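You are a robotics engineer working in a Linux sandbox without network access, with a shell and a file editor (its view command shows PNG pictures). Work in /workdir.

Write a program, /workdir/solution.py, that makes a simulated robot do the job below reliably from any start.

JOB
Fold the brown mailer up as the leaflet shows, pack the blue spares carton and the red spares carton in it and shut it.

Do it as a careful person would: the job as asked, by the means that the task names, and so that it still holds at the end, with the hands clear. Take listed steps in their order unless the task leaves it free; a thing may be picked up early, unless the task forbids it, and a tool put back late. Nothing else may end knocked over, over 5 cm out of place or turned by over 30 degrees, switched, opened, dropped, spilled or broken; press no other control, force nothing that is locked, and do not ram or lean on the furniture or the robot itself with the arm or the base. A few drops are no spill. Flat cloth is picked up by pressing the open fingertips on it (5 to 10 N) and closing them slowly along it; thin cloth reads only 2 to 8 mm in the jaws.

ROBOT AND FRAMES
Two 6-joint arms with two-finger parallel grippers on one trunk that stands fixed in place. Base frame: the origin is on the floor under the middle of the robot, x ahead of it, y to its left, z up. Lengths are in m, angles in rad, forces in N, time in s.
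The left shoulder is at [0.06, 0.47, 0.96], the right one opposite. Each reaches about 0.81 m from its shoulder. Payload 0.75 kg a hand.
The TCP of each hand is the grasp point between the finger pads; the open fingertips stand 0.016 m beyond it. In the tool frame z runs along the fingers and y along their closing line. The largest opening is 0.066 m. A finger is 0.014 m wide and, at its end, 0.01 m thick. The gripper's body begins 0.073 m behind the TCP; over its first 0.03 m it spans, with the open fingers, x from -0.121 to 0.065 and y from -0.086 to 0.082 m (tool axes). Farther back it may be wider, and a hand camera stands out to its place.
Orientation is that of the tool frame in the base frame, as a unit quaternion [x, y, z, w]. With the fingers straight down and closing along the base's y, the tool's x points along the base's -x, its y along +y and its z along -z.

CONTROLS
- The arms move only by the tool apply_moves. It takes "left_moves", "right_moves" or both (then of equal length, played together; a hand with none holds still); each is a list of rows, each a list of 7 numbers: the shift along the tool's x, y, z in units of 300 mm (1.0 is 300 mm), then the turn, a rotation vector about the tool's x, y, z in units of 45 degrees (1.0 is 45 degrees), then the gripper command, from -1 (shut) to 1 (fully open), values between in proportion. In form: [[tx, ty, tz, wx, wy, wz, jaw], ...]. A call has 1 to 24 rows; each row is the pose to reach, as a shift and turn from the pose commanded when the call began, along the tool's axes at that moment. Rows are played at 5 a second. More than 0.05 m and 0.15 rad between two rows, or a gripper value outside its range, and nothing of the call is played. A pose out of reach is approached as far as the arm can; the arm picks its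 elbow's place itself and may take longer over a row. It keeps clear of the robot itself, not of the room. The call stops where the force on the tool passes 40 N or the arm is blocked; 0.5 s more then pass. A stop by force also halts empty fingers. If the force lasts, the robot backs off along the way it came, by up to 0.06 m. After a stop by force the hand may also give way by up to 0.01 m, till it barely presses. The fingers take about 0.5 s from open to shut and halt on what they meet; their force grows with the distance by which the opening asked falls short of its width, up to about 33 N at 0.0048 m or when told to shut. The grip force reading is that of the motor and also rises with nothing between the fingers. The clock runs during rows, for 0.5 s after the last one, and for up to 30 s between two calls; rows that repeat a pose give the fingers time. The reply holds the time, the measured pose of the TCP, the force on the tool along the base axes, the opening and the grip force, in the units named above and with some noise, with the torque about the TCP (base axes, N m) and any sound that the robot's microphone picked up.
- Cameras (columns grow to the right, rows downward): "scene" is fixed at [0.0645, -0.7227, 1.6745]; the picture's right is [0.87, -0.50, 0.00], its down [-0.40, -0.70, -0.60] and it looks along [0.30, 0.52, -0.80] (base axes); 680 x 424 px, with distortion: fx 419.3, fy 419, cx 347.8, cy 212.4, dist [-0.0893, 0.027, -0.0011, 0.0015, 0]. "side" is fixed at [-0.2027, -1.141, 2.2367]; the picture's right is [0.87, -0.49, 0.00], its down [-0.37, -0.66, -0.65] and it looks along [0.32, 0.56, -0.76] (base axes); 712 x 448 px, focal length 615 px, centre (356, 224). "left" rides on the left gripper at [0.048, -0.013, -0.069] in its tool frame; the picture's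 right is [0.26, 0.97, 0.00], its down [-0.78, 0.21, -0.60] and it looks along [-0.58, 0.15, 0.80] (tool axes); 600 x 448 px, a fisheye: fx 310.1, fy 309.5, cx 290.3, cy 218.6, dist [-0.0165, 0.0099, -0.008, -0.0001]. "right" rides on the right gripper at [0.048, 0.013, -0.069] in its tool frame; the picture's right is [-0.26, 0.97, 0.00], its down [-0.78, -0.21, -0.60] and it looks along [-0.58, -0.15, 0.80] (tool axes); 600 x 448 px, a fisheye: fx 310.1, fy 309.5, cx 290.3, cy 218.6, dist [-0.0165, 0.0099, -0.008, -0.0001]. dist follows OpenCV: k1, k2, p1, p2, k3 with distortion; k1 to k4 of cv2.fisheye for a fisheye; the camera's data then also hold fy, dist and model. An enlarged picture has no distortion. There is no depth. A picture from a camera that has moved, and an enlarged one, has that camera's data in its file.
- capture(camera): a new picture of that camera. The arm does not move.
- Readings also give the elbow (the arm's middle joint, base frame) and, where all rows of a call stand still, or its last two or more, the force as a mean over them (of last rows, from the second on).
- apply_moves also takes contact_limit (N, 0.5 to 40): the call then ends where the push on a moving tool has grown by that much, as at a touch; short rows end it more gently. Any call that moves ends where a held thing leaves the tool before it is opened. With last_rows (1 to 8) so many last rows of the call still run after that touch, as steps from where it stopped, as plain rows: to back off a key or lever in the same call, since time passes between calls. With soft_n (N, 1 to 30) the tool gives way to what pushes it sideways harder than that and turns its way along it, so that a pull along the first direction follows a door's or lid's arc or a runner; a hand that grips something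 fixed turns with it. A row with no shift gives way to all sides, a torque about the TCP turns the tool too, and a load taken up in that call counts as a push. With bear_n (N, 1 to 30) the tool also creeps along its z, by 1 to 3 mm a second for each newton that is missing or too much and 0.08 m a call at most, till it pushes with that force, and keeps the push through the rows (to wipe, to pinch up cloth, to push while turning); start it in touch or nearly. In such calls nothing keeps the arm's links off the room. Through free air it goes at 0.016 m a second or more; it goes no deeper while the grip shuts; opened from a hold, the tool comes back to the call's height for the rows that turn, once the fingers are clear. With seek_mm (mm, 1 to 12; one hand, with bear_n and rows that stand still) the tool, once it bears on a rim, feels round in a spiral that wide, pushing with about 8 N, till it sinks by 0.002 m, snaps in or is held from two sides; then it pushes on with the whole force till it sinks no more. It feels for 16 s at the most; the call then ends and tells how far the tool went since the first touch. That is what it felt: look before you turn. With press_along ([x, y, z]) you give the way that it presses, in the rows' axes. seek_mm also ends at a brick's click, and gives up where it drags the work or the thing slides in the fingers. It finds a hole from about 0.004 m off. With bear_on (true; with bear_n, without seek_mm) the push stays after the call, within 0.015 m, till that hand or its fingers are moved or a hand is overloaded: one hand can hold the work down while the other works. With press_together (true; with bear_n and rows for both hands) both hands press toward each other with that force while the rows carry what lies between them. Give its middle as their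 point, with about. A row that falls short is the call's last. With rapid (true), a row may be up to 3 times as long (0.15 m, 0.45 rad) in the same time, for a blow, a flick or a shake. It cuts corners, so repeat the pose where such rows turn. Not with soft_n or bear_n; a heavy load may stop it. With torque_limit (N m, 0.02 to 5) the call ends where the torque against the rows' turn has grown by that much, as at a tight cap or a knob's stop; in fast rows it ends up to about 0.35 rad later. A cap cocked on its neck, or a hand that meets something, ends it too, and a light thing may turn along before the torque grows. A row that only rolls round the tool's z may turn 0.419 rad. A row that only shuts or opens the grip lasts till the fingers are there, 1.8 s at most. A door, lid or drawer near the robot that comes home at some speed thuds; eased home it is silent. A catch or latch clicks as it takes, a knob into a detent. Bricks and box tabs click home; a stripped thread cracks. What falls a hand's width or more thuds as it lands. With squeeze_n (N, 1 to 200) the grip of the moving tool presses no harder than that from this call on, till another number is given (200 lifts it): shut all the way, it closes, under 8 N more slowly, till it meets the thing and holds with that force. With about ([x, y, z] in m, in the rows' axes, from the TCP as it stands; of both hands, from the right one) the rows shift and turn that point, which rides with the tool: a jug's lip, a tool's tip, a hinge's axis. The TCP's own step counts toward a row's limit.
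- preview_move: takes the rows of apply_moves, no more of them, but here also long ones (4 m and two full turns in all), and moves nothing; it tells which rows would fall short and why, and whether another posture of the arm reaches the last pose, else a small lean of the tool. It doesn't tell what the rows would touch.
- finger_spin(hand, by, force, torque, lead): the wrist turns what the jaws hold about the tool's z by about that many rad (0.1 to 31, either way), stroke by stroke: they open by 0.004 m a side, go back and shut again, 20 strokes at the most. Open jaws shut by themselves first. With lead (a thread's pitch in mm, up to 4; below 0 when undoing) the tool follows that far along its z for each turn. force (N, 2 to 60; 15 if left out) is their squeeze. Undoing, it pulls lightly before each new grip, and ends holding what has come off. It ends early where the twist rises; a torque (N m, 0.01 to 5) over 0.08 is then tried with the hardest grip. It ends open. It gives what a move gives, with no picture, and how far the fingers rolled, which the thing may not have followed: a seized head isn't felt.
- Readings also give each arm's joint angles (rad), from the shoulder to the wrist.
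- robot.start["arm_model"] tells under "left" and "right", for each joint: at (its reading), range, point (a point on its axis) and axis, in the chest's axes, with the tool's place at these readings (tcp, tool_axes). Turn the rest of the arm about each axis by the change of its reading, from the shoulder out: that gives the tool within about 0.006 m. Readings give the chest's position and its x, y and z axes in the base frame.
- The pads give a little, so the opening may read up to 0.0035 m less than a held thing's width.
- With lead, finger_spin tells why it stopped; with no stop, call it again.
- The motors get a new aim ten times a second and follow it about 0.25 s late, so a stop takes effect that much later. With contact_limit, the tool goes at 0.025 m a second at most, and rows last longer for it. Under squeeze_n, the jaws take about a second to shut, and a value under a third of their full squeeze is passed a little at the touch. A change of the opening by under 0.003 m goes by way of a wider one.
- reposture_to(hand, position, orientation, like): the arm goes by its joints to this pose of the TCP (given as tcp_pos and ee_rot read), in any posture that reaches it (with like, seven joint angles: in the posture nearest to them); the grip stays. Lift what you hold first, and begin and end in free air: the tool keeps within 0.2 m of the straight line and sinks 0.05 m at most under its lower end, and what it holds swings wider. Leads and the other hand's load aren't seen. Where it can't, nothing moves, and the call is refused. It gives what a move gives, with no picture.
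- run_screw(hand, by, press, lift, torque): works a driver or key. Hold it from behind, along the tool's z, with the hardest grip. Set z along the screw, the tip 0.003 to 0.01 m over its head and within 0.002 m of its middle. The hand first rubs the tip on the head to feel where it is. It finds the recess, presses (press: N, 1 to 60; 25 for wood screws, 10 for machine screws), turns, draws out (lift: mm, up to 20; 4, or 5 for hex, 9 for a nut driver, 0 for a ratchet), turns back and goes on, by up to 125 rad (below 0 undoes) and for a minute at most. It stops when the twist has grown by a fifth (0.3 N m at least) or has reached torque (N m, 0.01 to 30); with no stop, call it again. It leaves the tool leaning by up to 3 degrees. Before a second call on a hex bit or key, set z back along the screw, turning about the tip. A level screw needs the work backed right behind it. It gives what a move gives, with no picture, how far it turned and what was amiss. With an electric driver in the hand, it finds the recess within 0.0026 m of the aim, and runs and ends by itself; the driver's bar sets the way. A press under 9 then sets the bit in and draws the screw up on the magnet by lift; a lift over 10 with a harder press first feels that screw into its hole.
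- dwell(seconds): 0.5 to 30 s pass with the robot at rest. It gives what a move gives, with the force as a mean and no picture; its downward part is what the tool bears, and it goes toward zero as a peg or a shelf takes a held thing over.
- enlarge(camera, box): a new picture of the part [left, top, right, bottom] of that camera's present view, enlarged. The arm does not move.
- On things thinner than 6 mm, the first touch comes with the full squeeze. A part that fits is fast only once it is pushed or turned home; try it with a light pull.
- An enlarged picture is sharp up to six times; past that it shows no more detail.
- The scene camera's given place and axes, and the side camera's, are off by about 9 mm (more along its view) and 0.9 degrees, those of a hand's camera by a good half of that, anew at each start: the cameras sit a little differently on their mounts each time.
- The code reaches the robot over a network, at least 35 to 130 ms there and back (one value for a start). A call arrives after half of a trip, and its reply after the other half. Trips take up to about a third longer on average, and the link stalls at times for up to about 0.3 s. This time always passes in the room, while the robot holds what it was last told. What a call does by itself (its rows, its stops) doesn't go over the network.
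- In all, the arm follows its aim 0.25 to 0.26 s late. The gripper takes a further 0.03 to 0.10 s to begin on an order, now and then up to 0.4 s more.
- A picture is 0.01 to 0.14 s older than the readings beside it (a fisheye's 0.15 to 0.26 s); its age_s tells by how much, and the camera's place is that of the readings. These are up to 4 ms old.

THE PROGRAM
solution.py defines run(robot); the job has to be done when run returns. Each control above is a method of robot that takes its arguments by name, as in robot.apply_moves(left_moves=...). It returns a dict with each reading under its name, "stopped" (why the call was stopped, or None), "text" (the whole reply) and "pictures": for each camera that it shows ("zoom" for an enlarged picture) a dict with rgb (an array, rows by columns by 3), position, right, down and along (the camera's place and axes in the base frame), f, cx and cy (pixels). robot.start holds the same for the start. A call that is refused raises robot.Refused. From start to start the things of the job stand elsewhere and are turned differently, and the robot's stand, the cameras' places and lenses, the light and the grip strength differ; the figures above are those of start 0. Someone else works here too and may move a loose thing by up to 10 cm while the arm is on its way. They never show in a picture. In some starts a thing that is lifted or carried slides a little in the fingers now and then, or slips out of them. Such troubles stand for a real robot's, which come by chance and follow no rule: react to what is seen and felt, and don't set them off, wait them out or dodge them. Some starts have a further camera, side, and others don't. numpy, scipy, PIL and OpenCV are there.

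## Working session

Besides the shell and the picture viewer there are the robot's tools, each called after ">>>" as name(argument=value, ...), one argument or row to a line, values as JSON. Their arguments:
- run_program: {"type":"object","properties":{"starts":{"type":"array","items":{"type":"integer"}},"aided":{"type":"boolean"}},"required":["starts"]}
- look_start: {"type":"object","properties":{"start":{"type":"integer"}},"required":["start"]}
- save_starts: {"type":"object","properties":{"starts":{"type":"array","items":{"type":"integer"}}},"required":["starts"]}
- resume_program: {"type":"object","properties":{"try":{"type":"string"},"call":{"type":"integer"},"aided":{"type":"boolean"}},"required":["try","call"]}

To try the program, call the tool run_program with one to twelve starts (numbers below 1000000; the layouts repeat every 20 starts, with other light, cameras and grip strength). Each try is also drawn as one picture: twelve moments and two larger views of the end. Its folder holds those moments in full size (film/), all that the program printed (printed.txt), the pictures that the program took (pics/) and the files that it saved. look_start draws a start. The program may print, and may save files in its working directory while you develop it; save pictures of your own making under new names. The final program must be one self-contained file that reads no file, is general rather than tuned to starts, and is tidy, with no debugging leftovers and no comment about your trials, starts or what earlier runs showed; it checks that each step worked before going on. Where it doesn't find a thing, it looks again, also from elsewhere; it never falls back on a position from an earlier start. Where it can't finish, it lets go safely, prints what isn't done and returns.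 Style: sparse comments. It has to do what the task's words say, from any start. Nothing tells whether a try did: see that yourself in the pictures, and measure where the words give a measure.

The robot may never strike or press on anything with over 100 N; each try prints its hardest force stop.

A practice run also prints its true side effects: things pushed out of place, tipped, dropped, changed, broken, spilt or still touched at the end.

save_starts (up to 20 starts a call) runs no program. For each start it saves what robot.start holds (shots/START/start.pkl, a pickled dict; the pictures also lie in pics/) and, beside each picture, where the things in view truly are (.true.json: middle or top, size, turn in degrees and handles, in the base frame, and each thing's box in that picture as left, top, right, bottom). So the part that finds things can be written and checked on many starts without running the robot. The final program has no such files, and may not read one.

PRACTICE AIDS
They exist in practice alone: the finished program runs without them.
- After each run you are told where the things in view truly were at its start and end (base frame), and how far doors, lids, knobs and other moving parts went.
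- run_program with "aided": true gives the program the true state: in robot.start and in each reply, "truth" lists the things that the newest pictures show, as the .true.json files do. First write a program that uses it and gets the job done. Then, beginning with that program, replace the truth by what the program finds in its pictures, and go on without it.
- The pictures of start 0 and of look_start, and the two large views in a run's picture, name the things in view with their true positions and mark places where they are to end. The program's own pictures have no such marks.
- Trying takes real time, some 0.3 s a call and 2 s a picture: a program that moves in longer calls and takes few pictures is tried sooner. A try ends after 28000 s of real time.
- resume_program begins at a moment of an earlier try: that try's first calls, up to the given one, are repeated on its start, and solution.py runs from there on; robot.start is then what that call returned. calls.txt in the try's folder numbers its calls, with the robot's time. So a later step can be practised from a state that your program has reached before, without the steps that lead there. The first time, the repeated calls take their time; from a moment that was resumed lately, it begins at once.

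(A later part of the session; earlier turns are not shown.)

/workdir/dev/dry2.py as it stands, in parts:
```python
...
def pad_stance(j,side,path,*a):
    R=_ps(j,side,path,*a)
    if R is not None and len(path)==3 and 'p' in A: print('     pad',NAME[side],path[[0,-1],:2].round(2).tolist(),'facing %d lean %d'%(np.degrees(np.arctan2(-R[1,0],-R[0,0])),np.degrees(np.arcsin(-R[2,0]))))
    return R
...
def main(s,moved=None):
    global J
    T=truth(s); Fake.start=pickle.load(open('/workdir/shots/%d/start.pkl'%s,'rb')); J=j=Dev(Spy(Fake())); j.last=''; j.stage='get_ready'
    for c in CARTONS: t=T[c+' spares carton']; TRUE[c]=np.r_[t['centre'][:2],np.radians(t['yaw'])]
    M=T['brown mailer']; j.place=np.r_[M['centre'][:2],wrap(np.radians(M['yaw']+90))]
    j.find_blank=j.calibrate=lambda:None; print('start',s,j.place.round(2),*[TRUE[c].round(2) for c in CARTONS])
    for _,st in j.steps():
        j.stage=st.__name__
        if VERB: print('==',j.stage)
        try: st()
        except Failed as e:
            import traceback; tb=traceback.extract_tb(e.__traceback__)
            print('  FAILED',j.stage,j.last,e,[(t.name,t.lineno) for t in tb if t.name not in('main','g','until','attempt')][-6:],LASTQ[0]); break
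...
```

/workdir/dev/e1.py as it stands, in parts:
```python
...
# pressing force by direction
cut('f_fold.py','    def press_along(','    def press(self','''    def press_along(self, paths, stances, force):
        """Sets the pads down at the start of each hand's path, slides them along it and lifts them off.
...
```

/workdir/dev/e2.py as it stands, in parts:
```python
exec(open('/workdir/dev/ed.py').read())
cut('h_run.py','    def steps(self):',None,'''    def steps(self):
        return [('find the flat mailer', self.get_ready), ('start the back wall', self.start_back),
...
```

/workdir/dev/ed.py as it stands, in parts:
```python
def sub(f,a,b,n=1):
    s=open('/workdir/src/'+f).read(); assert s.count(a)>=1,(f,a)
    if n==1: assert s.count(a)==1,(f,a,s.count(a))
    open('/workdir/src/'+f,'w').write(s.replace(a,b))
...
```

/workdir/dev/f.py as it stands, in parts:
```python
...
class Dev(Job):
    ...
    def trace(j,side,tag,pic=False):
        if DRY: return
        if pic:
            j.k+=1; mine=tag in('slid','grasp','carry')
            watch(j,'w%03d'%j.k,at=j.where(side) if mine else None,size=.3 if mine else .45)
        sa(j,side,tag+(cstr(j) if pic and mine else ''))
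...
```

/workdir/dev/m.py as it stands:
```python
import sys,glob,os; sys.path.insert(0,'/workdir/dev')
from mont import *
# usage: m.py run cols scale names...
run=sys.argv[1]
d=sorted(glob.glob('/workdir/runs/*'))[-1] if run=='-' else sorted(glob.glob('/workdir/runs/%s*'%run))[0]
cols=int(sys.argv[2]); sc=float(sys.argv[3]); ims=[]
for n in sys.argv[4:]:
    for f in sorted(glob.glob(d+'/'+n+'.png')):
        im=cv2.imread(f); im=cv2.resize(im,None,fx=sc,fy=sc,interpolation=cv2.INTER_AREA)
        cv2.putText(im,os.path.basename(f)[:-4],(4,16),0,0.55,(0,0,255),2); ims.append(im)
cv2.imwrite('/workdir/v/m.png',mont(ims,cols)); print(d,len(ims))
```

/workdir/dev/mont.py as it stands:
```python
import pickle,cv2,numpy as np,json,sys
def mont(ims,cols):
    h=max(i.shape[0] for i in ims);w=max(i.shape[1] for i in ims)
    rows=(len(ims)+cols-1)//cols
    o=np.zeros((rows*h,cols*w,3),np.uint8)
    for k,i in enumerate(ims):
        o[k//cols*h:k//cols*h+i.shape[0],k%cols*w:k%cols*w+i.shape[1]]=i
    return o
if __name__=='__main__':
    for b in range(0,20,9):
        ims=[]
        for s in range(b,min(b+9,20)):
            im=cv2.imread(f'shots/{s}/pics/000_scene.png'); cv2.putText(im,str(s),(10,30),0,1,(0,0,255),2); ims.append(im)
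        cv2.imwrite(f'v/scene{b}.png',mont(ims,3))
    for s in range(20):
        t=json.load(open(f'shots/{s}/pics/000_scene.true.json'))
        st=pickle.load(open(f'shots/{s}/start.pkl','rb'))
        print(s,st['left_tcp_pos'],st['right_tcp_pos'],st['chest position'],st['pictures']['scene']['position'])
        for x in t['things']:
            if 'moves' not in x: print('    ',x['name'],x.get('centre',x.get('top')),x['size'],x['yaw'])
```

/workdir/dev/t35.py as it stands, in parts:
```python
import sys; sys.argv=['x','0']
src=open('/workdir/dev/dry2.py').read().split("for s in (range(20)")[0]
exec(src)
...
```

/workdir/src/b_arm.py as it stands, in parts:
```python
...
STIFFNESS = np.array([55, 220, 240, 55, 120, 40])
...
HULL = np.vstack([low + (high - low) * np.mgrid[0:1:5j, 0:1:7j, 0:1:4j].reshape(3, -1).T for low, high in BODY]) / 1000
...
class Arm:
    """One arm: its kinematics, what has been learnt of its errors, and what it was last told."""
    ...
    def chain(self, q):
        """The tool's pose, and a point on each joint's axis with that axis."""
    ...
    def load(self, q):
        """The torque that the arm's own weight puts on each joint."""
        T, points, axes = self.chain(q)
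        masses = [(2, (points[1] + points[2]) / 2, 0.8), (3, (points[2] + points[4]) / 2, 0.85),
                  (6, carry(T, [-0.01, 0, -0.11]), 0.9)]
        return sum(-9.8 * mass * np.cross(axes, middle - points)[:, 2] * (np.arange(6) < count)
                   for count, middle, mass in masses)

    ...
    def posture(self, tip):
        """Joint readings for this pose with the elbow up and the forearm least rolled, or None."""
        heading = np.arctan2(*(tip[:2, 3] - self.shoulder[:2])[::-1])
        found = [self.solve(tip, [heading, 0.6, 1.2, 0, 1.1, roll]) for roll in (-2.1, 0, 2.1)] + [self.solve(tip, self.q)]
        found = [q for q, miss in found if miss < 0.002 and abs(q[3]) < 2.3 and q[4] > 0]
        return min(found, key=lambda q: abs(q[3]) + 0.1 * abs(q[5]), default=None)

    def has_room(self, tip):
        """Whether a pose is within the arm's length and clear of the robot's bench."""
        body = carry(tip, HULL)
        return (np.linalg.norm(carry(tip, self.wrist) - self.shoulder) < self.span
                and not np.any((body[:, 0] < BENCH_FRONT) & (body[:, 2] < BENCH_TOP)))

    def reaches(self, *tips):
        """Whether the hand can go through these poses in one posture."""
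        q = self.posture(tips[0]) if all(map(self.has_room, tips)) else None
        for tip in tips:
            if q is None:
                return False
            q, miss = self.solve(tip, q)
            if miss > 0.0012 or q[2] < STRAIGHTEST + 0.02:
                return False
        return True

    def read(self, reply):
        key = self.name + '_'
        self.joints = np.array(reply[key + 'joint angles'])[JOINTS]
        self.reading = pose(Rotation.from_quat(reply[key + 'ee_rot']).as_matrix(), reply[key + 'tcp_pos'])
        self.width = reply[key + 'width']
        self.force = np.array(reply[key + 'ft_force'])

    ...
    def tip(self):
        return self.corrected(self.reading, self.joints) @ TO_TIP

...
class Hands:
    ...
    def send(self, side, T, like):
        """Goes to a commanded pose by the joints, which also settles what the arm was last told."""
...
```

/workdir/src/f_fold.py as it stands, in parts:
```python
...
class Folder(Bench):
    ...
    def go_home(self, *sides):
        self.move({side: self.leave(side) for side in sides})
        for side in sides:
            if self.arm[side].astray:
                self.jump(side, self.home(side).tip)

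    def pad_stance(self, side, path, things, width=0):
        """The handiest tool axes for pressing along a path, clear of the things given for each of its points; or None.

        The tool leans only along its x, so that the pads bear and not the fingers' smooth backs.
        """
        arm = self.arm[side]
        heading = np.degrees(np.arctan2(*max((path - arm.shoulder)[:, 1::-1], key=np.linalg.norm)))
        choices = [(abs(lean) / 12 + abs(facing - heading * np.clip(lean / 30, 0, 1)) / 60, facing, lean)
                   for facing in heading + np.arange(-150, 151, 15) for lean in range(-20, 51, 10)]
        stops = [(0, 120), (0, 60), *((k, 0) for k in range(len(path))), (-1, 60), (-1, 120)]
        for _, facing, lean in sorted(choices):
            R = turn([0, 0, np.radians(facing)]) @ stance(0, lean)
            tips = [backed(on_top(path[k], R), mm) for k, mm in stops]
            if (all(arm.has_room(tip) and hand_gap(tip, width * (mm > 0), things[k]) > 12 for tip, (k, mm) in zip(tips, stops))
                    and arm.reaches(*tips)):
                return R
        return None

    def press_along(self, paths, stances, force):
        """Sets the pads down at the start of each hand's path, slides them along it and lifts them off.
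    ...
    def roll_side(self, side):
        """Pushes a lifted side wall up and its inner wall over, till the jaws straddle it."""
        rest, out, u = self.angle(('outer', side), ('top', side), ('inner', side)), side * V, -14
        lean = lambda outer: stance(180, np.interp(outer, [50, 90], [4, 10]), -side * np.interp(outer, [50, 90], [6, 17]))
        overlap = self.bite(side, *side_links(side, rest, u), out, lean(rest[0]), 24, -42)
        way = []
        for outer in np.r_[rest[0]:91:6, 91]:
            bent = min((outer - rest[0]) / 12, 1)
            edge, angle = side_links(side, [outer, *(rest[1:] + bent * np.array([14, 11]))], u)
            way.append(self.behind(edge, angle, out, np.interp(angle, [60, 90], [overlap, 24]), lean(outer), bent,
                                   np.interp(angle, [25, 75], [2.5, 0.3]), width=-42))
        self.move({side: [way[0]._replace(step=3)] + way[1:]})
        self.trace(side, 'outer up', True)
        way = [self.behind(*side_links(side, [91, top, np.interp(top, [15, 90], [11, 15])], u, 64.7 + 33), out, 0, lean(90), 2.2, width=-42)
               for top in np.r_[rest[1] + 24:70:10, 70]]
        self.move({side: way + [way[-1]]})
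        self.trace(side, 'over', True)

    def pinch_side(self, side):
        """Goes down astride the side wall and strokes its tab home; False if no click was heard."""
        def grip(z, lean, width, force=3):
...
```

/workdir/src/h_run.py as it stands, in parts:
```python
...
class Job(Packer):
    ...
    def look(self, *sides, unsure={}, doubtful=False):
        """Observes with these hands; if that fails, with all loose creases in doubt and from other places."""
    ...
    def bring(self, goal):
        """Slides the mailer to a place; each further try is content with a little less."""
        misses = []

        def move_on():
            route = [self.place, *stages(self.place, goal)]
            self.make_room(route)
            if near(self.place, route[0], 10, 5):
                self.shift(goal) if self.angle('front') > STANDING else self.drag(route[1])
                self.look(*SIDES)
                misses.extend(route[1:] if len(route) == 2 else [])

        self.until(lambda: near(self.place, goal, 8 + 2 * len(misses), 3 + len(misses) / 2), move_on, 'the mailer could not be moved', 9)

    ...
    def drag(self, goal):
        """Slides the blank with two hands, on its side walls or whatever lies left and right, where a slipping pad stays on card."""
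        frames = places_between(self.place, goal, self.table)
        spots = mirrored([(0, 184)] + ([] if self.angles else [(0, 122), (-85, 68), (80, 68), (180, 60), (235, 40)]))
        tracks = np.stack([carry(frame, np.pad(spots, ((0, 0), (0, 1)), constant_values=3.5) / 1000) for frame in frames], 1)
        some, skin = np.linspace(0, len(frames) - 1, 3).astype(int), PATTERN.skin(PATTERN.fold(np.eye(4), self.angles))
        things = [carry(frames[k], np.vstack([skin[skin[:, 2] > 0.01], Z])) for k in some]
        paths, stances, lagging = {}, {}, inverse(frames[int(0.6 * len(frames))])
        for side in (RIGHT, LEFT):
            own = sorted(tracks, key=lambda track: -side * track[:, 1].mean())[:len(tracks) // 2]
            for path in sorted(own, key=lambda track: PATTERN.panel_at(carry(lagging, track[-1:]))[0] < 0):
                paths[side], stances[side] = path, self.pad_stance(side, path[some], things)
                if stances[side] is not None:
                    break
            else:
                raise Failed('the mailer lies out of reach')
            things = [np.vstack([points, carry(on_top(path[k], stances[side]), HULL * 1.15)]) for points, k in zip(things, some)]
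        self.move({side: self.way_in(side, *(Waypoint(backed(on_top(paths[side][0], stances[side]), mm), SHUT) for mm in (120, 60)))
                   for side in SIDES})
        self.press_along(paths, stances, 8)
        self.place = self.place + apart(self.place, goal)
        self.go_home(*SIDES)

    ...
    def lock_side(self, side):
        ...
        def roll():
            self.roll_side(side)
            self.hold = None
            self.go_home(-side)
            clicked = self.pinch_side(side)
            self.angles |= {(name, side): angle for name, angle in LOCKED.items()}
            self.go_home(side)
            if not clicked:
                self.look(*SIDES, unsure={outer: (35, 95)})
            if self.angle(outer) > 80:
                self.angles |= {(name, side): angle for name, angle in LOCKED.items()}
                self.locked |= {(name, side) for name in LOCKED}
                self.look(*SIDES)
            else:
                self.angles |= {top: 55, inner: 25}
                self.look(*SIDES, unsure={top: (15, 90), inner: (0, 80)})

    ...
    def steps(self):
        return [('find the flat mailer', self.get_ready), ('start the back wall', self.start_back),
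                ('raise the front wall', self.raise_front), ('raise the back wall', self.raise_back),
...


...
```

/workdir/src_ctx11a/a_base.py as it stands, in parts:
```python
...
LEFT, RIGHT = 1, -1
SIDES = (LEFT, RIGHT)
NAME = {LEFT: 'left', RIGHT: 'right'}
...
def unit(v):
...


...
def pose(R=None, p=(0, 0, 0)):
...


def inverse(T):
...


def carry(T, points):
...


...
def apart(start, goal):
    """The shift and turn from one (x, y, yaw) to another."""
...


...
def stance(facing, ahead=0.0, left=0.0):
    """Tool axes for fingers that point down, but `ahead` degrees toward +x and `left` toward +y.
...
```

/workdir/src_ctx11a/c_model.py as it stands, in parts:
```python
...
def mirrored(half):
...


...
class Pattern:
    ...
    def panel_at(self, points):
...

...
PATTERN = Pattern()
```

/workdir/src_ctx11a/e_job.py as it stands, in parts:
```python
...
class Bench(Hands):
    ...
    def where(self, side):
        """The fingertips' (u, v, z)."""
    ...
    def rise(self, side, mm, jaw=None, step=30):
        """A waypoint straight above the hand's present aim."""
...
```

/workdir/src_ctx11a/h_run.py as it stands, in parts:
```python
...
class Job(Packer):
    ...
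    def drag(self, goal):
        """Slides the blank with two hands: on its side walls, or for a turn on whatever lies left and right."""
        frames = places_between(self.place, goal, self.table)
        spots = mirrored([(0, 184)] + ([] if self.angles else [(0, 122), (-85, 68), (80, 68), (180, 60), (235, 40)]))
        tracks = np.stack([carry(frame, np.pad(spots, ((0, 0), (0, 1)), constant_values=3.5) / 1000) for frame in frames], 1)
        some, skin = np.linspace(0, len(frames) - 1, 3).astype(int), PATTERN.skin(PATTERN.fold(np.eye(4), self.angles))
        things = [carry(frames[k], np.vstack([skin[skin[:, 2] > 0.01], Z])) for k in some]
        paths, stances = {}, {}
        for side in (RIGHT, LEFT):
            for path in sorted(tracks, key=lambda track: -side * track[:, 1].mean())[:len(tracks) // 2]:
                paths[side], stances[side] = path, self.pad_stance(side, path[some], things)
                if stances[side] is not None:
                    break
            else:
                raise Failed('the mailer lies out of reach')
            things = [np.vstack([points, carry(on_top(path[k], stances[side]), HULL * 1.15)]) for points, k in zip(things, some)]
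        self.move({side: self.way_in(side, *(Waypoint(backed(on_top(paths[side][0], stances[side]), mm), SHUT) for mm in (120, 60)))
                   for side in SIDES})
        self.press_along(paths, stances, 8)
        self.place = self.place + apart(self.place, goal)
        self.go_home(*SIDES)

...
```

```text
truly, parts that move: brown mailer right back ear turns from 90 (shut) to 0 (open) degrees: 0 at the start, 0 to 0 on the way, 0 at the end; brown mailer back wall turns from 90 (shut) to 0 (open) degrees: -0 at the start, -0 to -0 on the way, -0 at the end; brown mailer right lid wing turns from 90 (shut) to 0 (open) degrees: 0 at the start, 0 to 0 on the way, 0 at the end; brown mailer right outer wall turns from 90 (shut) to 0 (open) degrees: -0 at the start, -0 to -0 on the way, -0 at the end; brown mailer right wall top turns from 90 (shut) to 0 (open) degrees: -0 at the start, -0 to -0 on the way, -0 at the end; brown mailer lid turns from 90 (shut) to 0 (open) degrees: -0 at the start, -0 to -0 on the way, -0 at the end; brown mailer right inner wall turns from 90 (shut) to 0 (open) degrees: -0 at the start, -0 to -0 on the way, -0 at the end; brown mailer right front ear turns from 90 (shut) to 0 (open) degrees: -0 at the start, -0 to -0 on the way, -0 at the end
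FAILED start_back the mailer could not be moved

start 337: the program ran to its end; ended at 129 s after 88 calls; force stops 0; side effects: none; picture: runs/069_start337/film.png
truly, at the start (base frame, m): brown mailer middle [0.37, 0.008, 0.741], turned 47.0 degrees; blue spares carton middle [0.591, -0.102, 0.748], turned -75.0 degrees; brown mailer inside top [0.368, 0.011, 0.743], turned 47.0 degrees; red spares carton middle [0.666, -0.18, 0.748], turned 34.0 degrees; brown mailer left front ear middle [0.352, -0.128, 0.741], turned to -0.0 degrees (shut 90.0, open 0.0); brown mailer back wall middle [0.311, 0.063, 0.741], turned to -0.0 degrees (shut 90.0, open 0.0); brown mailer right back ear middle [0.389, 0.144, 0.741], turned to 0.0 degrees (shut 90.0, open 0.0); brown mailer lid middle [0.254, 0.117, 0.741], turned to -0.0 degrees (shut 90.0, open 0.0); brown mailer left outer wall middle [0.287, -0.082, 0.741], turned to -0.0 degrees (shut 90.0, open 0.0); brown mailer left wall top middle [0.265, -0.105, 0.741], turned to -0.0 degrees (shut 90.0, open 0.0); brown mailer left inner wall middle [0.243, -0.128, 0.741], turned to 0.0 degrees (shut 90.0, open 0.0); brown mailer right outer wall middle [0.454, 0.098, 0.741], turned to -0.0 degrees (shut 90.0, open 0.0); brown mailer right lid wing middle [0.324, 0.192, 0.741], turned to 0.0 degrees (shut 90.0, open 0.0); brown mailer front wall middle [0.429, -0.047, 0.741], turned to 0.0 degrees (shut 90.0, open 0.0); brown mailer right wall top middle [0.476, 0.121, 0.741], turned to -0.0 degrees (shut 90.0, open 0.0); brown mailer left back ear middle [0.236, -0.02, 0.741], turned to 0.0 degrees (shut 90.0, open 0.0)
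truly, at the end (base frame, m): brown mailer middle [0.37, 0.008, 0.741], turned 47.0 degrees; blue spares carton middle [0.591, -0.102, 0.748], turned -75.0 degrees; brown mailer inside top [0.368, 0.011, 0.743], turned 47.0 degrees; red spares carton middle [0.666, -0.18, 0.748], turned 34.0 degrees; brown mailer tuck flap middle [0.199, 0.168, 0.741], turned to -0.0 degrees (shut 90.0, open 0.0); brown mailer left front ear middle [0.352, -0.128, 0.741], turned to -0.0 degrees (shut 90.0, open 0.0); brown mailer lid middle [0.254, 0.117, 0.741], turned to -0.0 degrees (shut 90.0, open 0.0); brown mailer front wall middle [0.429, -0.047, 0.741], turned to 0.0 degrees (shut 90.0, open 0.0); brown mailer left outer wall middle [0.287, -0.082, 0.741], turned to -0.0 degrees (shut 90.0, open 0.0); brown mailer left lid wing middle [0.183, 0.041, 0.741], turned to 0.0 degrees (shut 90.0, open 0.0); brown mailer left wall top middle [0.265, -0.105, 0.741], turned to -0.0 degrees (shut 90.0, open 0.0); brown mailer left inner wall middle [0.243, -0.128, 0.741], turned to 0.0 degrees (shut 90.0, open 0.0); brown mailer right lid wing middle [0.324, 0.192, 0.741], turned to 0.0 degrees (shut 90.0, open 0.0); brown mailer back wall middle [0.311, 0.063, 0.741], turned to -0.0 degrees (shut 90.0, open 0.0); brown mailer left back ear middle [0.236, -0.02, 0.741], turned to 0.0 degrees (shut 90.0, open 0.0); brown mailer right front ear middle [0.505, 0.036, 0.741], turned to -0.0 degrees (shut 90.0, open 0.0)
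truly, parts that move: brown mailer left front ear turns from 90 (shut) to 0 (open) degrees: -0 at the start, -0 to -0 on the way, -0 at the end; brown mailer back wall turns from 90 (shut) to 0 (open) degrees: -0 at the start, -0 to -0 on the way, -0 at the end; brown mailer right back ear turns from 90 (shut) to 0 (open) degrees: 0 at the start, 0 to 0 on the way, 0 at the end; brown mailer lid turns from 90 (shut) to 0 (open) degrees: -0 at the start, -0 to -0 on the way, -0 at the end; brown mailer left outer wall turns from 90 (shut) to 0 (open) degrees: -0 at the start, -0 to -0 on the way, -0 at the end; brown mailer left wall top turns from 90 (shut) to 0 (open) degrees: -0 at the start, -0 to -0 on the way, -0 at the end; brown mailer left inner wall turns from 90 (shut) to 0 (open) degrees: 0 at the start, 0 to 0 on the way, 0 at the end; brown mailer right outer wall turns from 90 (shut) to 0 (open) degrees: -0 at the start, -0 to -0 on the way, -0 at the end
FAILED start_back a move was cut short
```

```bash
cd /workdir
for s in 302 303 313; do echo "-- $s"; grep -B3 -A3 'passed its limit' runs/069_start$s/log.txt | cut -c1-170; done; for s in 314 337; do echo "-- $s"; grep -v '   c0' runs/069_start$s/log.txt | head -16 | cut -c1-170; done
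```

```text
-- 302
   c018 blue True  [499.0, -146.0, 27.0] true None
   c019 red True  [583.0, -138.0, 98.0] true None
 > drag [385.0, 125.0, 349.1]
   TEXT 75 stopped in row 4 (left hand): the force on the tool passed its limit at 40 N (the readings are from after the stop); the commanded pose is now the measured one
   w020 STOPPED a move was cut short l [9.2, 177.8, 4.0] e [0.0, 0.0, 0.0] w 0.2 g 0.0 
   detour left [290.7, 304.0, 743.8]
   detour right [431.7, -38.0, 743.5]
-- 303
   c026 blue True  [483.0, -154.0, 319.0] true None
   c027 red True  [624.0, -73.0, 154.0] true None
 > drag [385.0, 125.0, 349.1]
   TEXT 93 stopped in row 3 (left hand): the force on the tool passed its limit at 40 N (the readings are from after the stop); the commanded pose is now the measured one
   w028 STOPPED a move was cut short l [3.4, 183.4, 2.3] e [0.0, 0.0, 0.0] w 0.4 g 0.7 
   detour right [442.5, -44.8, 743.0]
   detour left [315.6, 303.4, 742.0]
-- 313
   w069 outer up l [-14.1, 107.4, 86.8] e [-4.3, -0.8, -1.1] w 42.0 g 0.0 
   w070 over l [-11.1, 72.6, 66.5] e [-3.0, -1.3, 5.9] w 42.5 g 0.5 
 > pinch_side 1
   TEXT 270 stopped in row 10 (left hand): the force on the tool passed its limit at 40 N (the readings are from after the stop); the commanded pose is now the measured o
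   w071 STOPPED a move was cut short l [-4.5, 65.4, 65.1] e [0.1, 0.1, 0.0] w 38.9 g 0.2 
   detour right [340.7, -141.0, 918.1]
   detour left [360.4, 123.6, 805.5]
-- 314
== get_ready
## o001 27 OK 0.89 at [393, 70, 147] moved [1, -1, 0]  
 > slide_to blue -1 f41/l29 [592.0, -92.0]
   w005 slid r [-262.1, 24.3, 19.1] e [-5.1, 4.6, -2.3] w 0.0 g 25.9 
## o007 40 OK 0.89 at [393, 70, 147] moved [0, 0, 0]  
CHECKPOINT start_back call 40 t 57.7
== start_back
 > drag [426.4, 87.0, 1607.6]
   TEXT 42 left hand out of reach, approached as far as the arm can: row 3 (row 3: the arm would meet the robot's body; short by 0.02 m and 0.0 rad)
   w010 STOPPED a move was cut short l [227.7, 34.6, 31.4] e [0.0, 0.0, 0.0] w 0.0 g 26.2 
   detour left [183.7, 167.0, 771.6]
   detour right [425.0, -31.7, 752.9]
## o011 55 OK 0.88 at [393, 70, 147] moved [0, 0, 0]  
 > drag [426.4, 87.0, 1607.2]
   TEXT 57 left hand out of reach, approached as far as the arm can: row 3 (row 3: the arm would meet the robot's body; short by 0.02 m and 0.0 rad)
   w014 STOPPED a move was cut short l [227.3, 34.8, 29.6] e [0.0, 0.0, 0.0] w 0.0 g 26.0 
-- 337
== get_ready
## o001 27 OK 0.84 at [370, 13, 138] moved [0, 0, 0]  
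CHECKPOINT start_back call 27 t 39.7
== start_back
 > drag [420.5, 87.3, 1452.2]
   TEXT 29 left hand out of reach, approached as far as the arm can: row 2 (row 2: the arm would meet the robot's body; short by 0.006 m and 0.0 rad)
   w006 STOPPED a move was cut short l [224.7, 29.7, 30.9] e [0.0, 0.0, 0.0] w 0.0 g 21.4 
   detour left [183.6, 142.2, 770.7]
   TEXT 32 left hand out of reach, approached as far as the arm can: row 1 (row 1: the arm would meet the robot's body; short by 0.013 m and 0.0 rad)
   detour right [386.4, -92.6, 769.2]
## o007 43 OK 0.84 at [369, 13, 138] moved [0, 0, 0]  
 > drag [420.5, 87.3, 1451.6]
   TEXT 45 left hand out of reach, approached as far as the arm can: row 2 (row 2: the arm would meet the robot's body; short by 0.005 m and 0.0 rad)
   w010 STOPPED a move was cut short l [224.9, 30.0, 30.9] e [0.0, 0.0, 0.0] w 0.1 g 21.2 
   detour left [183.1, 142.4, 770.6]
   TEXT 48 left hand out of reach, approached as far as the arm can: row 1 (row 1: the arm would meet the robot's body; short by 0.013 m and 0.0 rad)
```

```bash
cd /workdir; sed -n '70,77p' runs/069_start302/calls.txt; sed -n '89,94p' runs/069_start303/calls.txt; grep -A12 'passed its limit' runs/069_start302/log.txt | grep -v '  c0' | cut -c1-150 | tail -8;  python3 dev/m.py 069_start302 2 0.8 'w020*'; cp v/m.png v/a.png; python3 dev/m.py 069_start313 3 0.8 'w069*' 'w070*' 'w071*'; python3 -c "
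import cv2,numpy as np
a=cv2.imread('/workdir/v/a.png');b=cv2.imread('/workdir/v/m.png');a=a[:,:544];h=min(a.shape[0],b.shape[0]);cv2.imwrite('/workdir/v/m.png',np.vstack([np.hstack([a[:h],b[:h,:544]]),b[:h,544:544*3]]))"; grep -B8 -A16 'passed its limit' runs/069_start313/log.txt | cut -c1-170
```

```text
70 124.7 s enlarge
71 124.8 s capture
72 124.9 s capture
73 130.1 s apply_moves
74 132.5 s apply_moves
75 133.9 s apply_moves
76 133.9 s enlarge
77 135.4 s apply_moves
89 163.0 s capture
90 163.3 s capture
91 168.8 s apply_moves
92 171.3 s apply_moves
93 172.5 s apply_moves
94 172.6 s enlarge
   detour right [431.7, -38.0, 743.5]
## o021 88 OK 0.97 at [362, 131, 23] moved [9, -6, 0]  B=23 Lid=4
 > drag [385.0, 125.0, 349.1]
   w024 slid r [6.4, -196.5, 3.5] e [-1.3, 1.9, 0.5] w 0.0 g 25.7 
## o025 97 OK 0.98 at [380, 129, 21] moved [-5, 4, 1]  B=22 Lid=3
## o026 101 OK 0.98 at [381, 129, 21] moved [0, 0, 0]  B=22 Lid=3
 > lift_front
   w026 touch r [-117.9, -43.2, 0.9] e [0.0, -0.2, 0.4] w 0.0 g 25.8 
/workdir/runs/069_start302 1
/workdir/runs/069_start313 3
 > lift_side 1
   w066 touch l [-24.4, 222.4, -0.2] e [-2.4, -0.5, -0.7] w 0.0 g 25.8 
   w067 stroke l [-24.5, 162.3, 101.7] e [-2.5, -2.8, 0.5] w 0.0 g 25.8 
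## o068 262 OK 0.80 at [364, 58, -1] moved [0, 0, 0]  B=83 F=88 T=-3 lBE=94 lFE=96 lI=-3 lO=10
 > roll_side 1
   w069 outer up l [-14.1, 107.4, 86.8] e [-4.3, -0.8, -1.1] w 42.0 g 0.0 
   w070 over l [-11.1, 72.6, 66.5] e [-3.0, -1.3, 5.9] w 42.5 g 0.5 
 > pinch_side 1
   TEXT 270 stopped in row 10 (left hand): the force on the tool passed its limit at 40 N (the readings are from after the stop); the commanded pose is now the measured o
   w071 STOPPED a move was cut short l [-4.5, 65.4, 65.1] e [0.1, 0.1, 0.0] w 38.9 g 0.2 
   detour right [340.7, -141.0, 918.1]
   detour left [360.4, 123.6, 805.5]
## o072 284 OK 0.72 at [372, 25, 2] moved [8, -33, 3]  B=83 F=88 lBE=104 lFE=127 lI=36 lO=51 lTp=11
   c073 blue True  [585.0, -57.0, 373.0] true None
   c074 red True  [580.0, -143.0, 225.0] true None
 > shift [370.0, 60.0, 0.0]
## o075 293 OK 0.74 at [370, 57, -1] moved [0, -3, -1]  B=83 F=89 T=-3 lBE=103 lFE=114 lI=36 lO=52 lTp=9
## o076 297 OK 0.80 at [369, 59, -1] moved [-1, 1, 0]  B=82 F=90 Lid=3 T=-3 lBE=102 lFE=110 lI=35 lO=51 lTp=10
 > roll_side 1
   w077 outer up l [-9.7, 88.1, 67.8] e [-1.7, 3.1, -2.8] w 41.6 g 0.1 
   w078 over l [-9.1, 76.0, 58.5] e [-1.0, 2.1, -2.1] w 41.7 g 0.1 
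 > pinch_side 1
   TEXT 305 stopped in row 17 (left hand): the held thing left the tool; the commanded pose is now the measured one
   w079 astride l [-13.9, 85.7, 21.4] e [0.1, 0.7, -0.6] w 20.0 g 0.9 
   TEXT 310 stopped in row 8 (left hand): the held thing left the tool; the commanded pose is now the measured one
```

View /workdir/v/m.png

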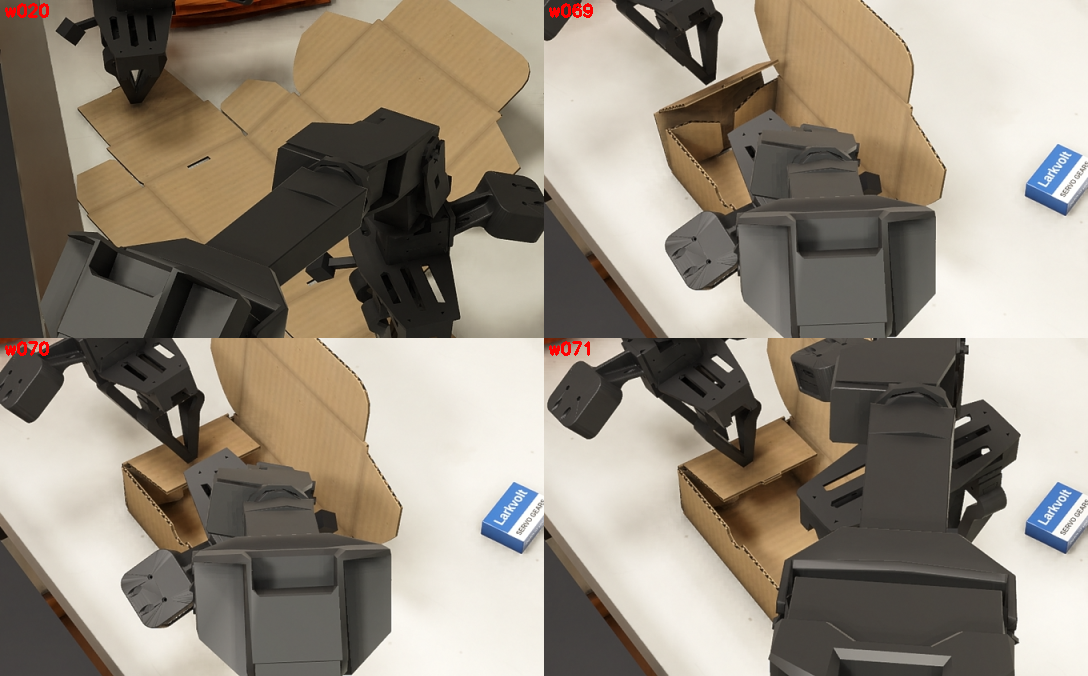

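```bash
cd /workdir; cat > /tmp/t40.py <<'EOF'
import sys,pickle
exec(open('/workdir/src/a_base.py').read()); exec(open('/workdir/src/b_arm.py').read())
st=pickle.load(open('/workdir/shots/0/start.pkl','rb')); a=Arm(st,LEFT)
for P,d in (((.29,.31),(30,-10)),((.315,.303),(30,-10)),((.36,.25),(30,-10)),((.22,.2),(10,10)),((.35,.29),(10,4)),((.44,.31),(10,1)),((.37,.245),(10,-5))):
    o=[]
    for lean in (10,0,-10,-20,-30):
        T=pose(stance(0,lean),[*P,.744]); q=a.posture(T)
        if q is None: o.append('  - '); continue
        F,pts,ax=a.chain(q); J=np.cross(ax,T[:3,3]-pts).T; C=J@np.diag(1/STIFFNESS)@J.T
        o.append('%.2f'%((C@np.r_[unit(d),0])[2]/C[2,2]))
    print(P,o)
EOF
python3 /tmp/t40.py; grep -h -A1 ' over [lr] ' runs/06[69]*/log.txt | grep over | awk '{print $3,$6,$10}' | tr -d '[],' | tr '\n' ';'
```

```text
(0.29, 0.31) ['1.26', '1.21', '1.01', '0.75', '0.50']
(0.315, 0.303) ['1.17', '1.12', '0.95', '0.73', '0.52']
(0.36, 0.25) ['0.93', '0.88', '0.77', '0.63', '0.50']
(0.22, 0.2) ['-0.36', '-0.28', '-0.24', '-0.26', '-0.30']
(0.35, 0.29) ['0.60', '0.60', '0.51', '0.38', '0.24']
(0.44, 0.31) ['0.77', '0.72', '0.62', '0.51', '0.40']
(0.37, 0.245) ['0.94', '0.88', '0.78', '0.65', '0.53']
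r 57.8 -2.8;l 58.0 -2.6;r 58.7 -1.9;l 58.0 -2.6;r 57.6 -3.0;l 57.9 -2.7;r 57.4 -3.2;l 59.2 -1.4;r 58.9 -1.6;l 55.2 -5.3;r 58.0 -2.6;l 57.9 -2.6;r 56.4 -4.2;l 58.1 -2.4;r 57.1 -3.5;l 58.0 -2.6;r 58.1 -2.4;l 58.5 -2.1;r 58.0 -2.6;l 57.0 -3.5;r 57.5 -3.0;l 57.8 -2.8;r 57.8 -2.7;l 58.2 -2.4;r 57.8 -2.7;l 57.9 -2.6;r 57.7 -2.9;l 58.6 -2.0;r 58.7 -1.8;l 58.7 -1.8;r 56.4 -4.2;l 66.5 5.9;l 58.5 -2.1;
```

```bash
cd /workdir; cat > /tmp/e4.py <<'EOF'
exec(open('/workdir/dev/ed.py').read())
sub('h_run.py','''        paths, stances, lagging = {}, {}, inverse(frames[int(0.6 * len(frames))])
        for side in (RIGHT, LEFT):
            own = sorted(tracks, key=lambda track: -side * track[:, 1].mean())[:len(tracks) // 2]
            for path in sorted(own, key=lambda track: PATTERN.panel_at(carry(lagging, track[-1:]))[0] < 0):
''','''        paths, stances = {}, {}
        for side in (RIGHT, LEFT):
            for path in sorted(tracks, key=lambda track: -side * track[:, 1].mean())[:len(tracks) // 2]:
''')
sub('h_run.py','''        """Slides the blank with two hands, on its side walls or whatever lies left and right, where a slipping pad stays on card."""
''','''        """Slides the blank with two hands: on its side walls, or for a turn on whatever lies left and right.

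        The blank lags behind the pads, so they go only as far as they will stay on card.
        """
''')
sub('h_run.py','''        self.press_along(paths, stances, 8)
        self.place = self.place + apart(self.place, goal)
''','''        last = max(k for k in range(len(frames))
                   if PATTERN.panel_at(carry(inverse(frames[int(0.7 * k)]), [path[k] for path in paths.values()])).min() >= 0)
        self.press_along({side: path[:last + 1] for side, path in paths.items()}, stances, 8)
        self.place = self.place + apart(self.place, goal) * last / (len(frames) - 1)
''')
sub('h_run.py',"'the mailer could not be moved', 9)","'the mailer could not be moved', 11)")
sub('f_fold.py','''        The tool leans only along its x, so that the pads bear and not the fingers' smooth backs.
        """
        arm = self.arm[side]
        heading = np.degrees(np.arctan2(*max((path - arm.shoulder)[:, 1::-1], key=np.linalg.norm)))
        choices = [(abs(lean) / 12 + abs(facing - heading * np.clip(lean / 30, 0, 1)) / 60, facing, lean)
''','''        The tool leans only along its x, so that the pads bear and not the fingers' smooth backs.
        Close to the shoulder, pads that go outward trail, or they would dig in.
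        """
        arm = self.arm[side]
        away = (path - arm.shoulder)[:, :2]
        heading = np.degrees(np.arctan2(*max(away, key=np.linalg.norm)[::-1]))
        trail = -20 * (np.linalg.norm(away[0]) < 0.36 and unit(away[0]) @ unit(away[-1] - away[0] + 1e-9) > 0.6)
        choices = [(abs(lean - trail) / 12 + abs(facing - heading * np.clip(lean / 30, 0, 1)) / 60, facing, lean)
''')
sub('f_fold.py','''        """Pushes a lifted side wall up and its inner wall over, till the jaws straddle it."""''',
'''        """Pushes a lifted side wall up and its inner wall over, till the jaws straddle it; False if that lands on an end wall."""''')
sub('f_fold.py','''        self.trace(side, 'over', True)
''','''        self.trace(side, 'over', True)
        self.way_out[side] = [self.rise(side, 80)]
        return self.where(side)[2] < 62.5
''')
sub('h_run.py','''            self.roll_side(side)
            self.hold = None
            self.go_home(-side)
            clicked = self.pinch_side(side)
''','''            astride = self.roll_side(side)
            self.hold = None
            self.go_home(-side)
            clicked = astride and self.pinch_side(side)
''')
sub('h_run.py','''                self.angles |= {top: 55, inner: 25}
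                self.look(*SIDES, unsure={top: (15, 90), inner: (0, 80)})''','''                self.angles |= {top: 55 if astride else 15, inner: 25}
                self.look(*SIDES, unsure={top: (0, 90), inner: (0, 80)})''')
EOF
python3 /tmp/e4.py; sed -i 's/if R is not None and len(path)==3 and/if R is not None and side==LEFT and len(path)==3 and/' dev/dry2.py; for s in 0,1,2,3,4 5,6,7,8,9 10,11,12,13,14 15,16,17,18,19; do python3 dev/dry2.py $s p > /tmp/dry_$s.txt 2>&1 & done; wait; cat /tmp/dry_*.txt | grep -E 'FAIL|STOP|HH|BENCH|Error' | head; grep -h -A12 -E 'start (14|17|2) ' /tmp/dry_*.txt | grep -E 'start|pad|drag' | cut -c1-100; dev/s.sh 069 2>/dev/null | head -40 | cut -c1-200
```

```text
start 2 [0.35 0.13 0.61] [ 0.42 -0.15  0.52] [ 0.58 -0.14  1.69]
     pad left [[0.24, 0.28], [0.29, 0.31]] facing -4 lean -20
     pad left [[0.29, 0.31], [0.32, 0.3]] facing -3 lean 0
start 3 [0.45 0.16 0.33] [ 0.41 -0.14 -0.61] [ 0.63 -0.08  2.69]
     pad left [[0.39, 0.34], [0.29, 0.31]] facing -6 lean 0
     pad left [[0.29, 0.31], [0.32, 0.3]] facing -3 lean 0
start 14 [0.39 0.08 2.57] [ 0.56 -0.02  2.04] [ 0.55 -0.15  0.21]
  #  > drag [427, 87, 1616]
     pad left [[0.18, 0.17], [0.38, 0.32]] facing -175 lean 39
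  #  > drag [395, 102, 666]
     pad left [[0.38, 0.32], [0.56, 0.28]] facing -6 lean 0
     pad left [[0.28, 0.25], [0.29, 0.31]] facing 0 lean 0
     pad left [[0.29, 0.31], [0.32, 0.3]] facing -3 lean 0
start 17 [0.37 0.01 2.39] [ 0.59 -0.1  -1.31] [ 0.67 -0.18  0.59]
  #  > drag [420, 87, 1441]
     pad left [[0.2, 0.09], [0.38, 0.27]] facing -175 lean 29
  #  > drag [391, 107, 491]
     pad left [[0.41, 0.33], [0.58, 0.25]] facing 7 lean 0
     pad left [[0.3, 0.27], [0.29, 0.31]] facing 5 lean 0
     pad left [[0.29, 0.31], [0.32, 0.3]] facing -3 lean 0
start 18 [0.39 0.13 0.37] [ 0.57 -0.09  1.2 ] [ 0.68 -0.17  0.87]
069_start300:  [get_ready] slide_to [start_back] drag*2 lift_lid [raise_front] drag lift_front fold_front [raise_back] fold_back [turn_in_ears] shift fold_ear*4 [square_ends] right_wall*2 [lock_right]
069_start301:  [get_ready] [start_back] drag*2 lift_lid [raise_front] drag lift_front fold_front [raise_back] fold_back [turn_in_ears] shift fold_ear*4 [square_ends] right_wall*2 [lock_right] lift_sid
069_start302:  [get_ready] slide_to [start_back] drag lift_lid*2 [raise_front] drag <75 stopped in row 4 (left hand): the force on the tool passed i> drag lift_front fold_front [raise_back] fold_back 
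069_start303:  [get_ready] slide_to [start_back] drag*2 lift_lid*2 [raise_front] drag*2 <93 stopped in row 3 (left hand): the force on the tool passed i> lift_front*2 fold_front [raise_back] fold_back
069_start304:  [get_ready] slide_to [start_back] drag*2 lift_lid*2 [raise_front] drag lift_front fold_front [raise_back] fold_back [turn_in_ears] shift fold_ear*4 [square_ends] right_wall*2 [lock_righ
069_start306:  [get_ready] [start_back] drag*4 slide_to drag lift_lid*2 [raise_front] drag lift_front fold_front [raise_back] fold_back [turn_in_ears] shift fold_ear*4 [square_ends] right_wall*2 [lock
069_start309:  [get_ready] [start_back] drag*2 lift_lid*2 [raise_front] drag lift_front fold_front [raise_back] fold_back [turn_in_ears] shift fold_ear*4 [square_ends] right_wall*2 [lock_right] shift 
069_start310:  [get_ready] slide_to find_carton [start_back] drag*2 lift_lid*2 [raise_front] drag lift_front*2 fold_front [raise_back] fold_back [turn_in_ears] shift fold_ear*4 [square_ends] right_wal
069_start311:  [get_ready] slide_to [start_back] drag*2 lift_lid*2 [raise_front] drag lift_front fold_front [raise_back] fold_back [turn_in_ears] shift fold_ear*4 [square_ends] right_wall*2 [lock_righ
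069_start313:  [get_ready] slide_to [start_back] drag*2 lift_lid [raise_front] drag lift_front fold_front [raise_back] fold_back [turn_in_ears] shift fold_ear*4 [square_ends] right_wall*2 [lock_right]
069_start314:  [get_ready] slide_to [start_back] drag*9 FAILED the mailer could not be moved t 304.1
069_start337:  [get_ready] [start_back] drag*3 FAILED a move was cut short t 123.2
```

```bash
cd /workdir; cat > /tmp/e5.py <<'EOF'
exec(open('/workdir/dev/ed.py').read())
sub('f_fold.py','''        Close to the shoulder, pads that go outward trail, or they would dig in.
        """
        arm = self.arm[side]
        away = (path - arm.shoulder)[:, :2]
        heading = np.degrees(np.arctan2(*max(away, key=np.linalg.norm)[::-1]))
        trail = -20 * (np.linalg.norm(away[0]) < 0.36 and unit(away[0]) @ unit(away[-1] - away[0] + 1e-9) > 0.6)
        choices = [(abs(lean - trail) / 12 + abs(facing - heading * np.clip(lean / 30, 0, 1)) / 60, facing, lean)
''','''        """
        arm = self.arm[side]
        heading = np.degrees(np.arctan2(*max((path - arm.shoulder)[:, 1::-1], key=np.linalg.norm)))
        choices = [(abs(lean) / 12 + abs(facing - heading * np.clip(lean / 30, 0, 1)) / 60, facing, lean)
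''')
EOF
python3 /tmp/e5.py; sed -n '/def drag/,/def shift/p' src/h_run.py; cat > /tmp/t41.py <<'EOF'
import sys; sys.argv=['x','14,17','p']
src=open('/workdir/dev/dry2.py').read().replace("    if R is not None and side==LEFT and len(path)==3 and 'p' in A:","    if R is None and len(path)==3: print('     none',NAME[side],path[[0,-1],:2].round(2).tolist())\n    if R is not None and len(path)==3 and 'p' in A:").replace("for _,st in j.steps():","for _,st in j.steps()[:2]:")
exec(src)
EOF
python3 /tmp/t41.py | cut -c1-120; grep -m1 -A3 '> drag' runs/066_start217/log.txt | cut -c1-100; head -3 dev/dry.py
```

```text
    def drag(self, goal):
        """Slides the blank with two hands: on its side walls, or for a turn on whatever lies left and right.

        The blank lags behind the pads, so they go only as far as they will stay on card.
        """
        frames = places_between(self.place, goal, self.table)
        spots = mirrored([(0, 184)] + ([] if self.angles else [(0, 122), (-85, 68), (80, 68), (180, 60), (235, 40)]))
        tracks = np.stack([carry(frame, np.pad(spots, ((0, 0), (0, 1)), constant_values=3.5) / 1000) for frame in frames], 1)
        some, skin = np.linspace(0, len(frames) - 1, 3).astype(int), PATTERN.skin(PATTERN.fold(np.eye(4), self.angles))
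        things = [carry(frames[k], np.vstack([skin[skin[:, 2] > 0.01], Z])) for k in some]
        paths, stances = {}, {}
        for side in (RIGHT, LEFT):
            for path in sorted(tracks, key=lambda track: -side * track[:, 1].mean())[:len(tracks) // 2]:
                paths[side], stances[side] = path, self.pad_stance(side, path[some], things)
                if stances[side] is not None:
                    break
            else:
                raise Failed('the mailer lies out of reach')
            things = [np.vstack([points, carry(on_top(path[k], stances[side]), HULL * 1.15)]) for points, k in zip(things, some)]
        self.move({side: self.way_in(side, *(Waypoint(backed(on_top(paths[side][0], stances[side]), mm), SHUT) for mm in (120, 60)))
                   for side in SIDES})
        last = max(k for k in range(len(frames))
                   if PATTERN.panel_at(carry(inverse(frames[int(0.7 * k)]), [path[k] for path in paths.values()])).min() >= 0)
        self.press_along({side: path[:last + 1] for side, path in paths.items()}, stances, 8)
        self.place = self.place + apart(self.place, goal) * last / (len(frames) - 1)
        self.go_home(*SIDES)

    def shift(self, goal):
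start 14 [0.39 0.08 2.57] [ 0.56 -0.02  2.04] [ 0.55 -0.15  0.21]
  #  > slide_to blue -1 f41/l29 [592, -92]
  #  > drag [427, 87, 1616]
     pad right [[0.43, -0.03], [0.36, -0.0]] facing 5 lean 0
     pad left [[0.18, 0.17], [0.38, 0.32]] facing -175 lean 39
  #  > drag [395, 102, 666]
     pad right [[0.5, 0.01], [0.37, -0.0]] facing 32 lean 20
     pad left [[0.38, 0.32], [0.56, 0.28]] facing -6 lean 0
     pad right [[0.51, -0.04], [0.42, -0.04]] facing 13 lean 10
     pad left [[0.28, 0.25], [0.29, 0.31]] facing 0 lean 0
start 17 [0.37 0.01 2.39] [ 0.59 -0.1  -1.31] [ 0.67 -0.18  0.59]
  #  > drag [420, 87, 1441]
     pad right [[0.39, -0.1], [0.34, 0.01]] facing 0 lean 0
     pad left [[0.2, 0.09], [0.38, 0.27]] facing -175 lean 29
  #  > drag [391, 107, 491]
     pad right [[0.48, -0.01], [0.35, 0.01]] facing 33 lean 10
     pad left [[0.41, 0.33], [0.58, 0.25]] facing 7 lean 0
     pad right [[0.48, -0.06], [0.42, -0.04]] facing 14 lean 10
     pad left [[0.3, 0.27], [0.29, 0.31]] facing 5 lean 0
 > drag [420.5, 87.3, 1453.1]
   TEXT 30 stopped in row 21 (left hand): the force on the tool passed its limit at 40 N (the readin
   w006 STOPPED a move was cut short l [138.5, -280.2, 4.6] e [0.0, 0.0, 0.0] w 0.0 g 0.1 
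   detour right [348.5, 7.3, 745.5]
"""dry run of solution.py: reach, wrist posture, clearances. usage: dry.py [x y yaw]"""
import os,sys,pickle; os.chdir('/workdir/v')
exec(open('/workdir/solution.py').read()); exec(open('/workdir/dev/grip.py').read())
```

```bash
cd /workdir; cat > /tmp/e6.py <<'EOF'
exec(open('/workdir/dev/ed.py').read())
sub('b_arm.py','''        body = carry(tip, HULL)
        return''','''        body = np.vstack([carry(tip, HULL), tip[:3, 3] - [0.015, 0, 0]])
        return''')
sub('h_run.py','''        spots = mirrored([(0, 184)] + ([] if self.angles else [(0, 122), (-85, 68), (80, 68), (180, 60), (235, 40)]))
''','''        spots = mirrored([(0, 184), (0, 122), (-85, 68)] + ([] if self.angles else [(80, 68), (180, 60), (235, 40)]))
''')
sub('h_run.py','''            for path in sorted(tracks, key=lambda track: -side * track[:, 1].mean())[:len(tracks) // 2]:
''','''            own = sorted(tracks, key=lambda track: -side * track[:, 1].mean())[:len(tracks) // 2]
            for path in sorted(own, key=self.arm[side].digs_in):
''')
sub('b_arm.py','''    def reaches(self, *tips):''','''    def digs_in(self, path):
        """Whether pads that slide along this path would jam, as they do going outward from close to the shoulder."""
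        away = (path[0] - self.shoulder)[:2]
        return unit((path[-1] - path[0])[:2] + 1e-9) @ away > 2.5 * away @ away

    def reaches(self, *tips):''')
EOF
python3 /tmp/e6.py; dev/mk.sh all; for s in 0,1,2,3,4 5,6,7,8,9 10,11,12,13,14 15,16,17,18,19; do python3 dev/dry2.py $s p > /tmp/dry_$s.txt 2>&1 & done; wait; cat /tmp/dry_*.txt | grep -E 'FAIL|STOP|HH|BENCH|Error' | head; cat /tmp/dry_*.txt | grep -E 'start|pad' | cut -c1-100 | awk '/start/{printf "\n%s:", $2} /pad/{gsub(/[][,]/,""); printf " (%s %s>%s %s f%s l%s)", $3,$4,$5,$6,$8,$10}'
```

```text
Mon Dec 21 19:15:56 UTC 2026

0: (0.33 0.32>0.29 0.31 f1 l0) (0.25 0.17>0.28 0.16 f5 l-10)
1: (0.37 0.38>0.29 0.31 f-1 l0) (0.25 0.17>0.28 0.16 f5 l-10)
2: (0.24 0.28>0.29 0.31 f-4 l-20) (0.25 0.17>0.28 0.16 f5 l-10)
3: (0.39 0.34>0.29 0.31 f-6 l0) (0.25 0.17>0.28 0.16 f5 l-10)
4: (0.32 0.27>0.29 0.31 f-6 l0) (0.25 0.17>0.28 0.16 f5 l-10)
10: (0.36 0.17>0.29 0.31 f0 l0) (0.32 0.26>0.29 0.31 f6 l0) (0.25 0.17>0.28 0.16 f5 l-10)
11: (0.44 0.24>0.29 0.31 f0 l0) (0.26 0.17>0.28 0.16 f5 l-10)
12: (0.42 0.39>0.29 0.31 f2 l0) (0.25 0.17>0.28 0.16 f5 l-10)
13: (0.28 0.21>0.29 0.31 f-4 l0) (0.31 0.24>0.34 0.24 f5 l0)
14: (0.22 0.24>0.46 0.32 f-170 l19) (0.23 0.24>0.44 0.33 f-170 l10) (0.44 0.33>0.6 0.23 f-9 l10) (0.33 0.28>0.29 0.31 f-4 l0) (0.25 0.17>0.28 0.16 f5 l-10)
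15: (0.44 0.29>0.29 0.31 f5 l0) (0.32 0.32>0.29 0.31 f0 l0) (0.25 0.17>0.28 0.16 f5 l-10)
16: (0.29 0.24>0.29 0.31 f0 l0) (0.25 0.17>0.28 0.16 f5 l-10)
17: (0.23 0.2>0.49 0.32 f-169 l19) (0.3 0.26>0.54 0.29 f-5 l0) (0.31 0.27>0.53 0.3 f-5 l0) (0.53 0.3>0.6 0.23 f-9 l10) (0.33 0.28>0.29 0.31 f-4 l0) (0.25 0.17>0.28 0.16 f5 l-10)
18: (0.32 0.3>0.29 0.31 f-2 l0) (0.25 0.17>0.28 0.16 f5 l-10)
19: (0.27 0.18>0.29 0.31 f6 l0) (0.29 0.29>0.29 0.31 f6 l0) (0.25 0.17>0.28 0.16 f5 l-10)
5: (0.34 0.28>0.29 0.31 f-4 l0) (0.25 0.17>0.28 0.16 f5 l-10)
6: (0.22 0.26>0.38 0.32 f-174 l19) (0.46 0.32>0.61 0.21 f-10 l10) (0.49 0.32>0.6 0.23 f-9 l10) (0.33 0.28>0.29 0.31 f-4 l0) (0.25 0.17>0.28 0.16 f5 l-10)
7: (0.29 0.25>0.29 0.31 f0 l0) (0.25 0.17>0.28 0.16 f5 l-10)
8: (0.43 0.29>0.29 0.31 f4 l0) (0.31 0.31>0.29 0.31 f-2 l0) (0.25 0.17>0.28 0.16 f5 l-10)
9: (0.42 0.27>0.29 0.31 f0 l0) (0.25 0.17>0.28 0.16 f5 l-10)
```

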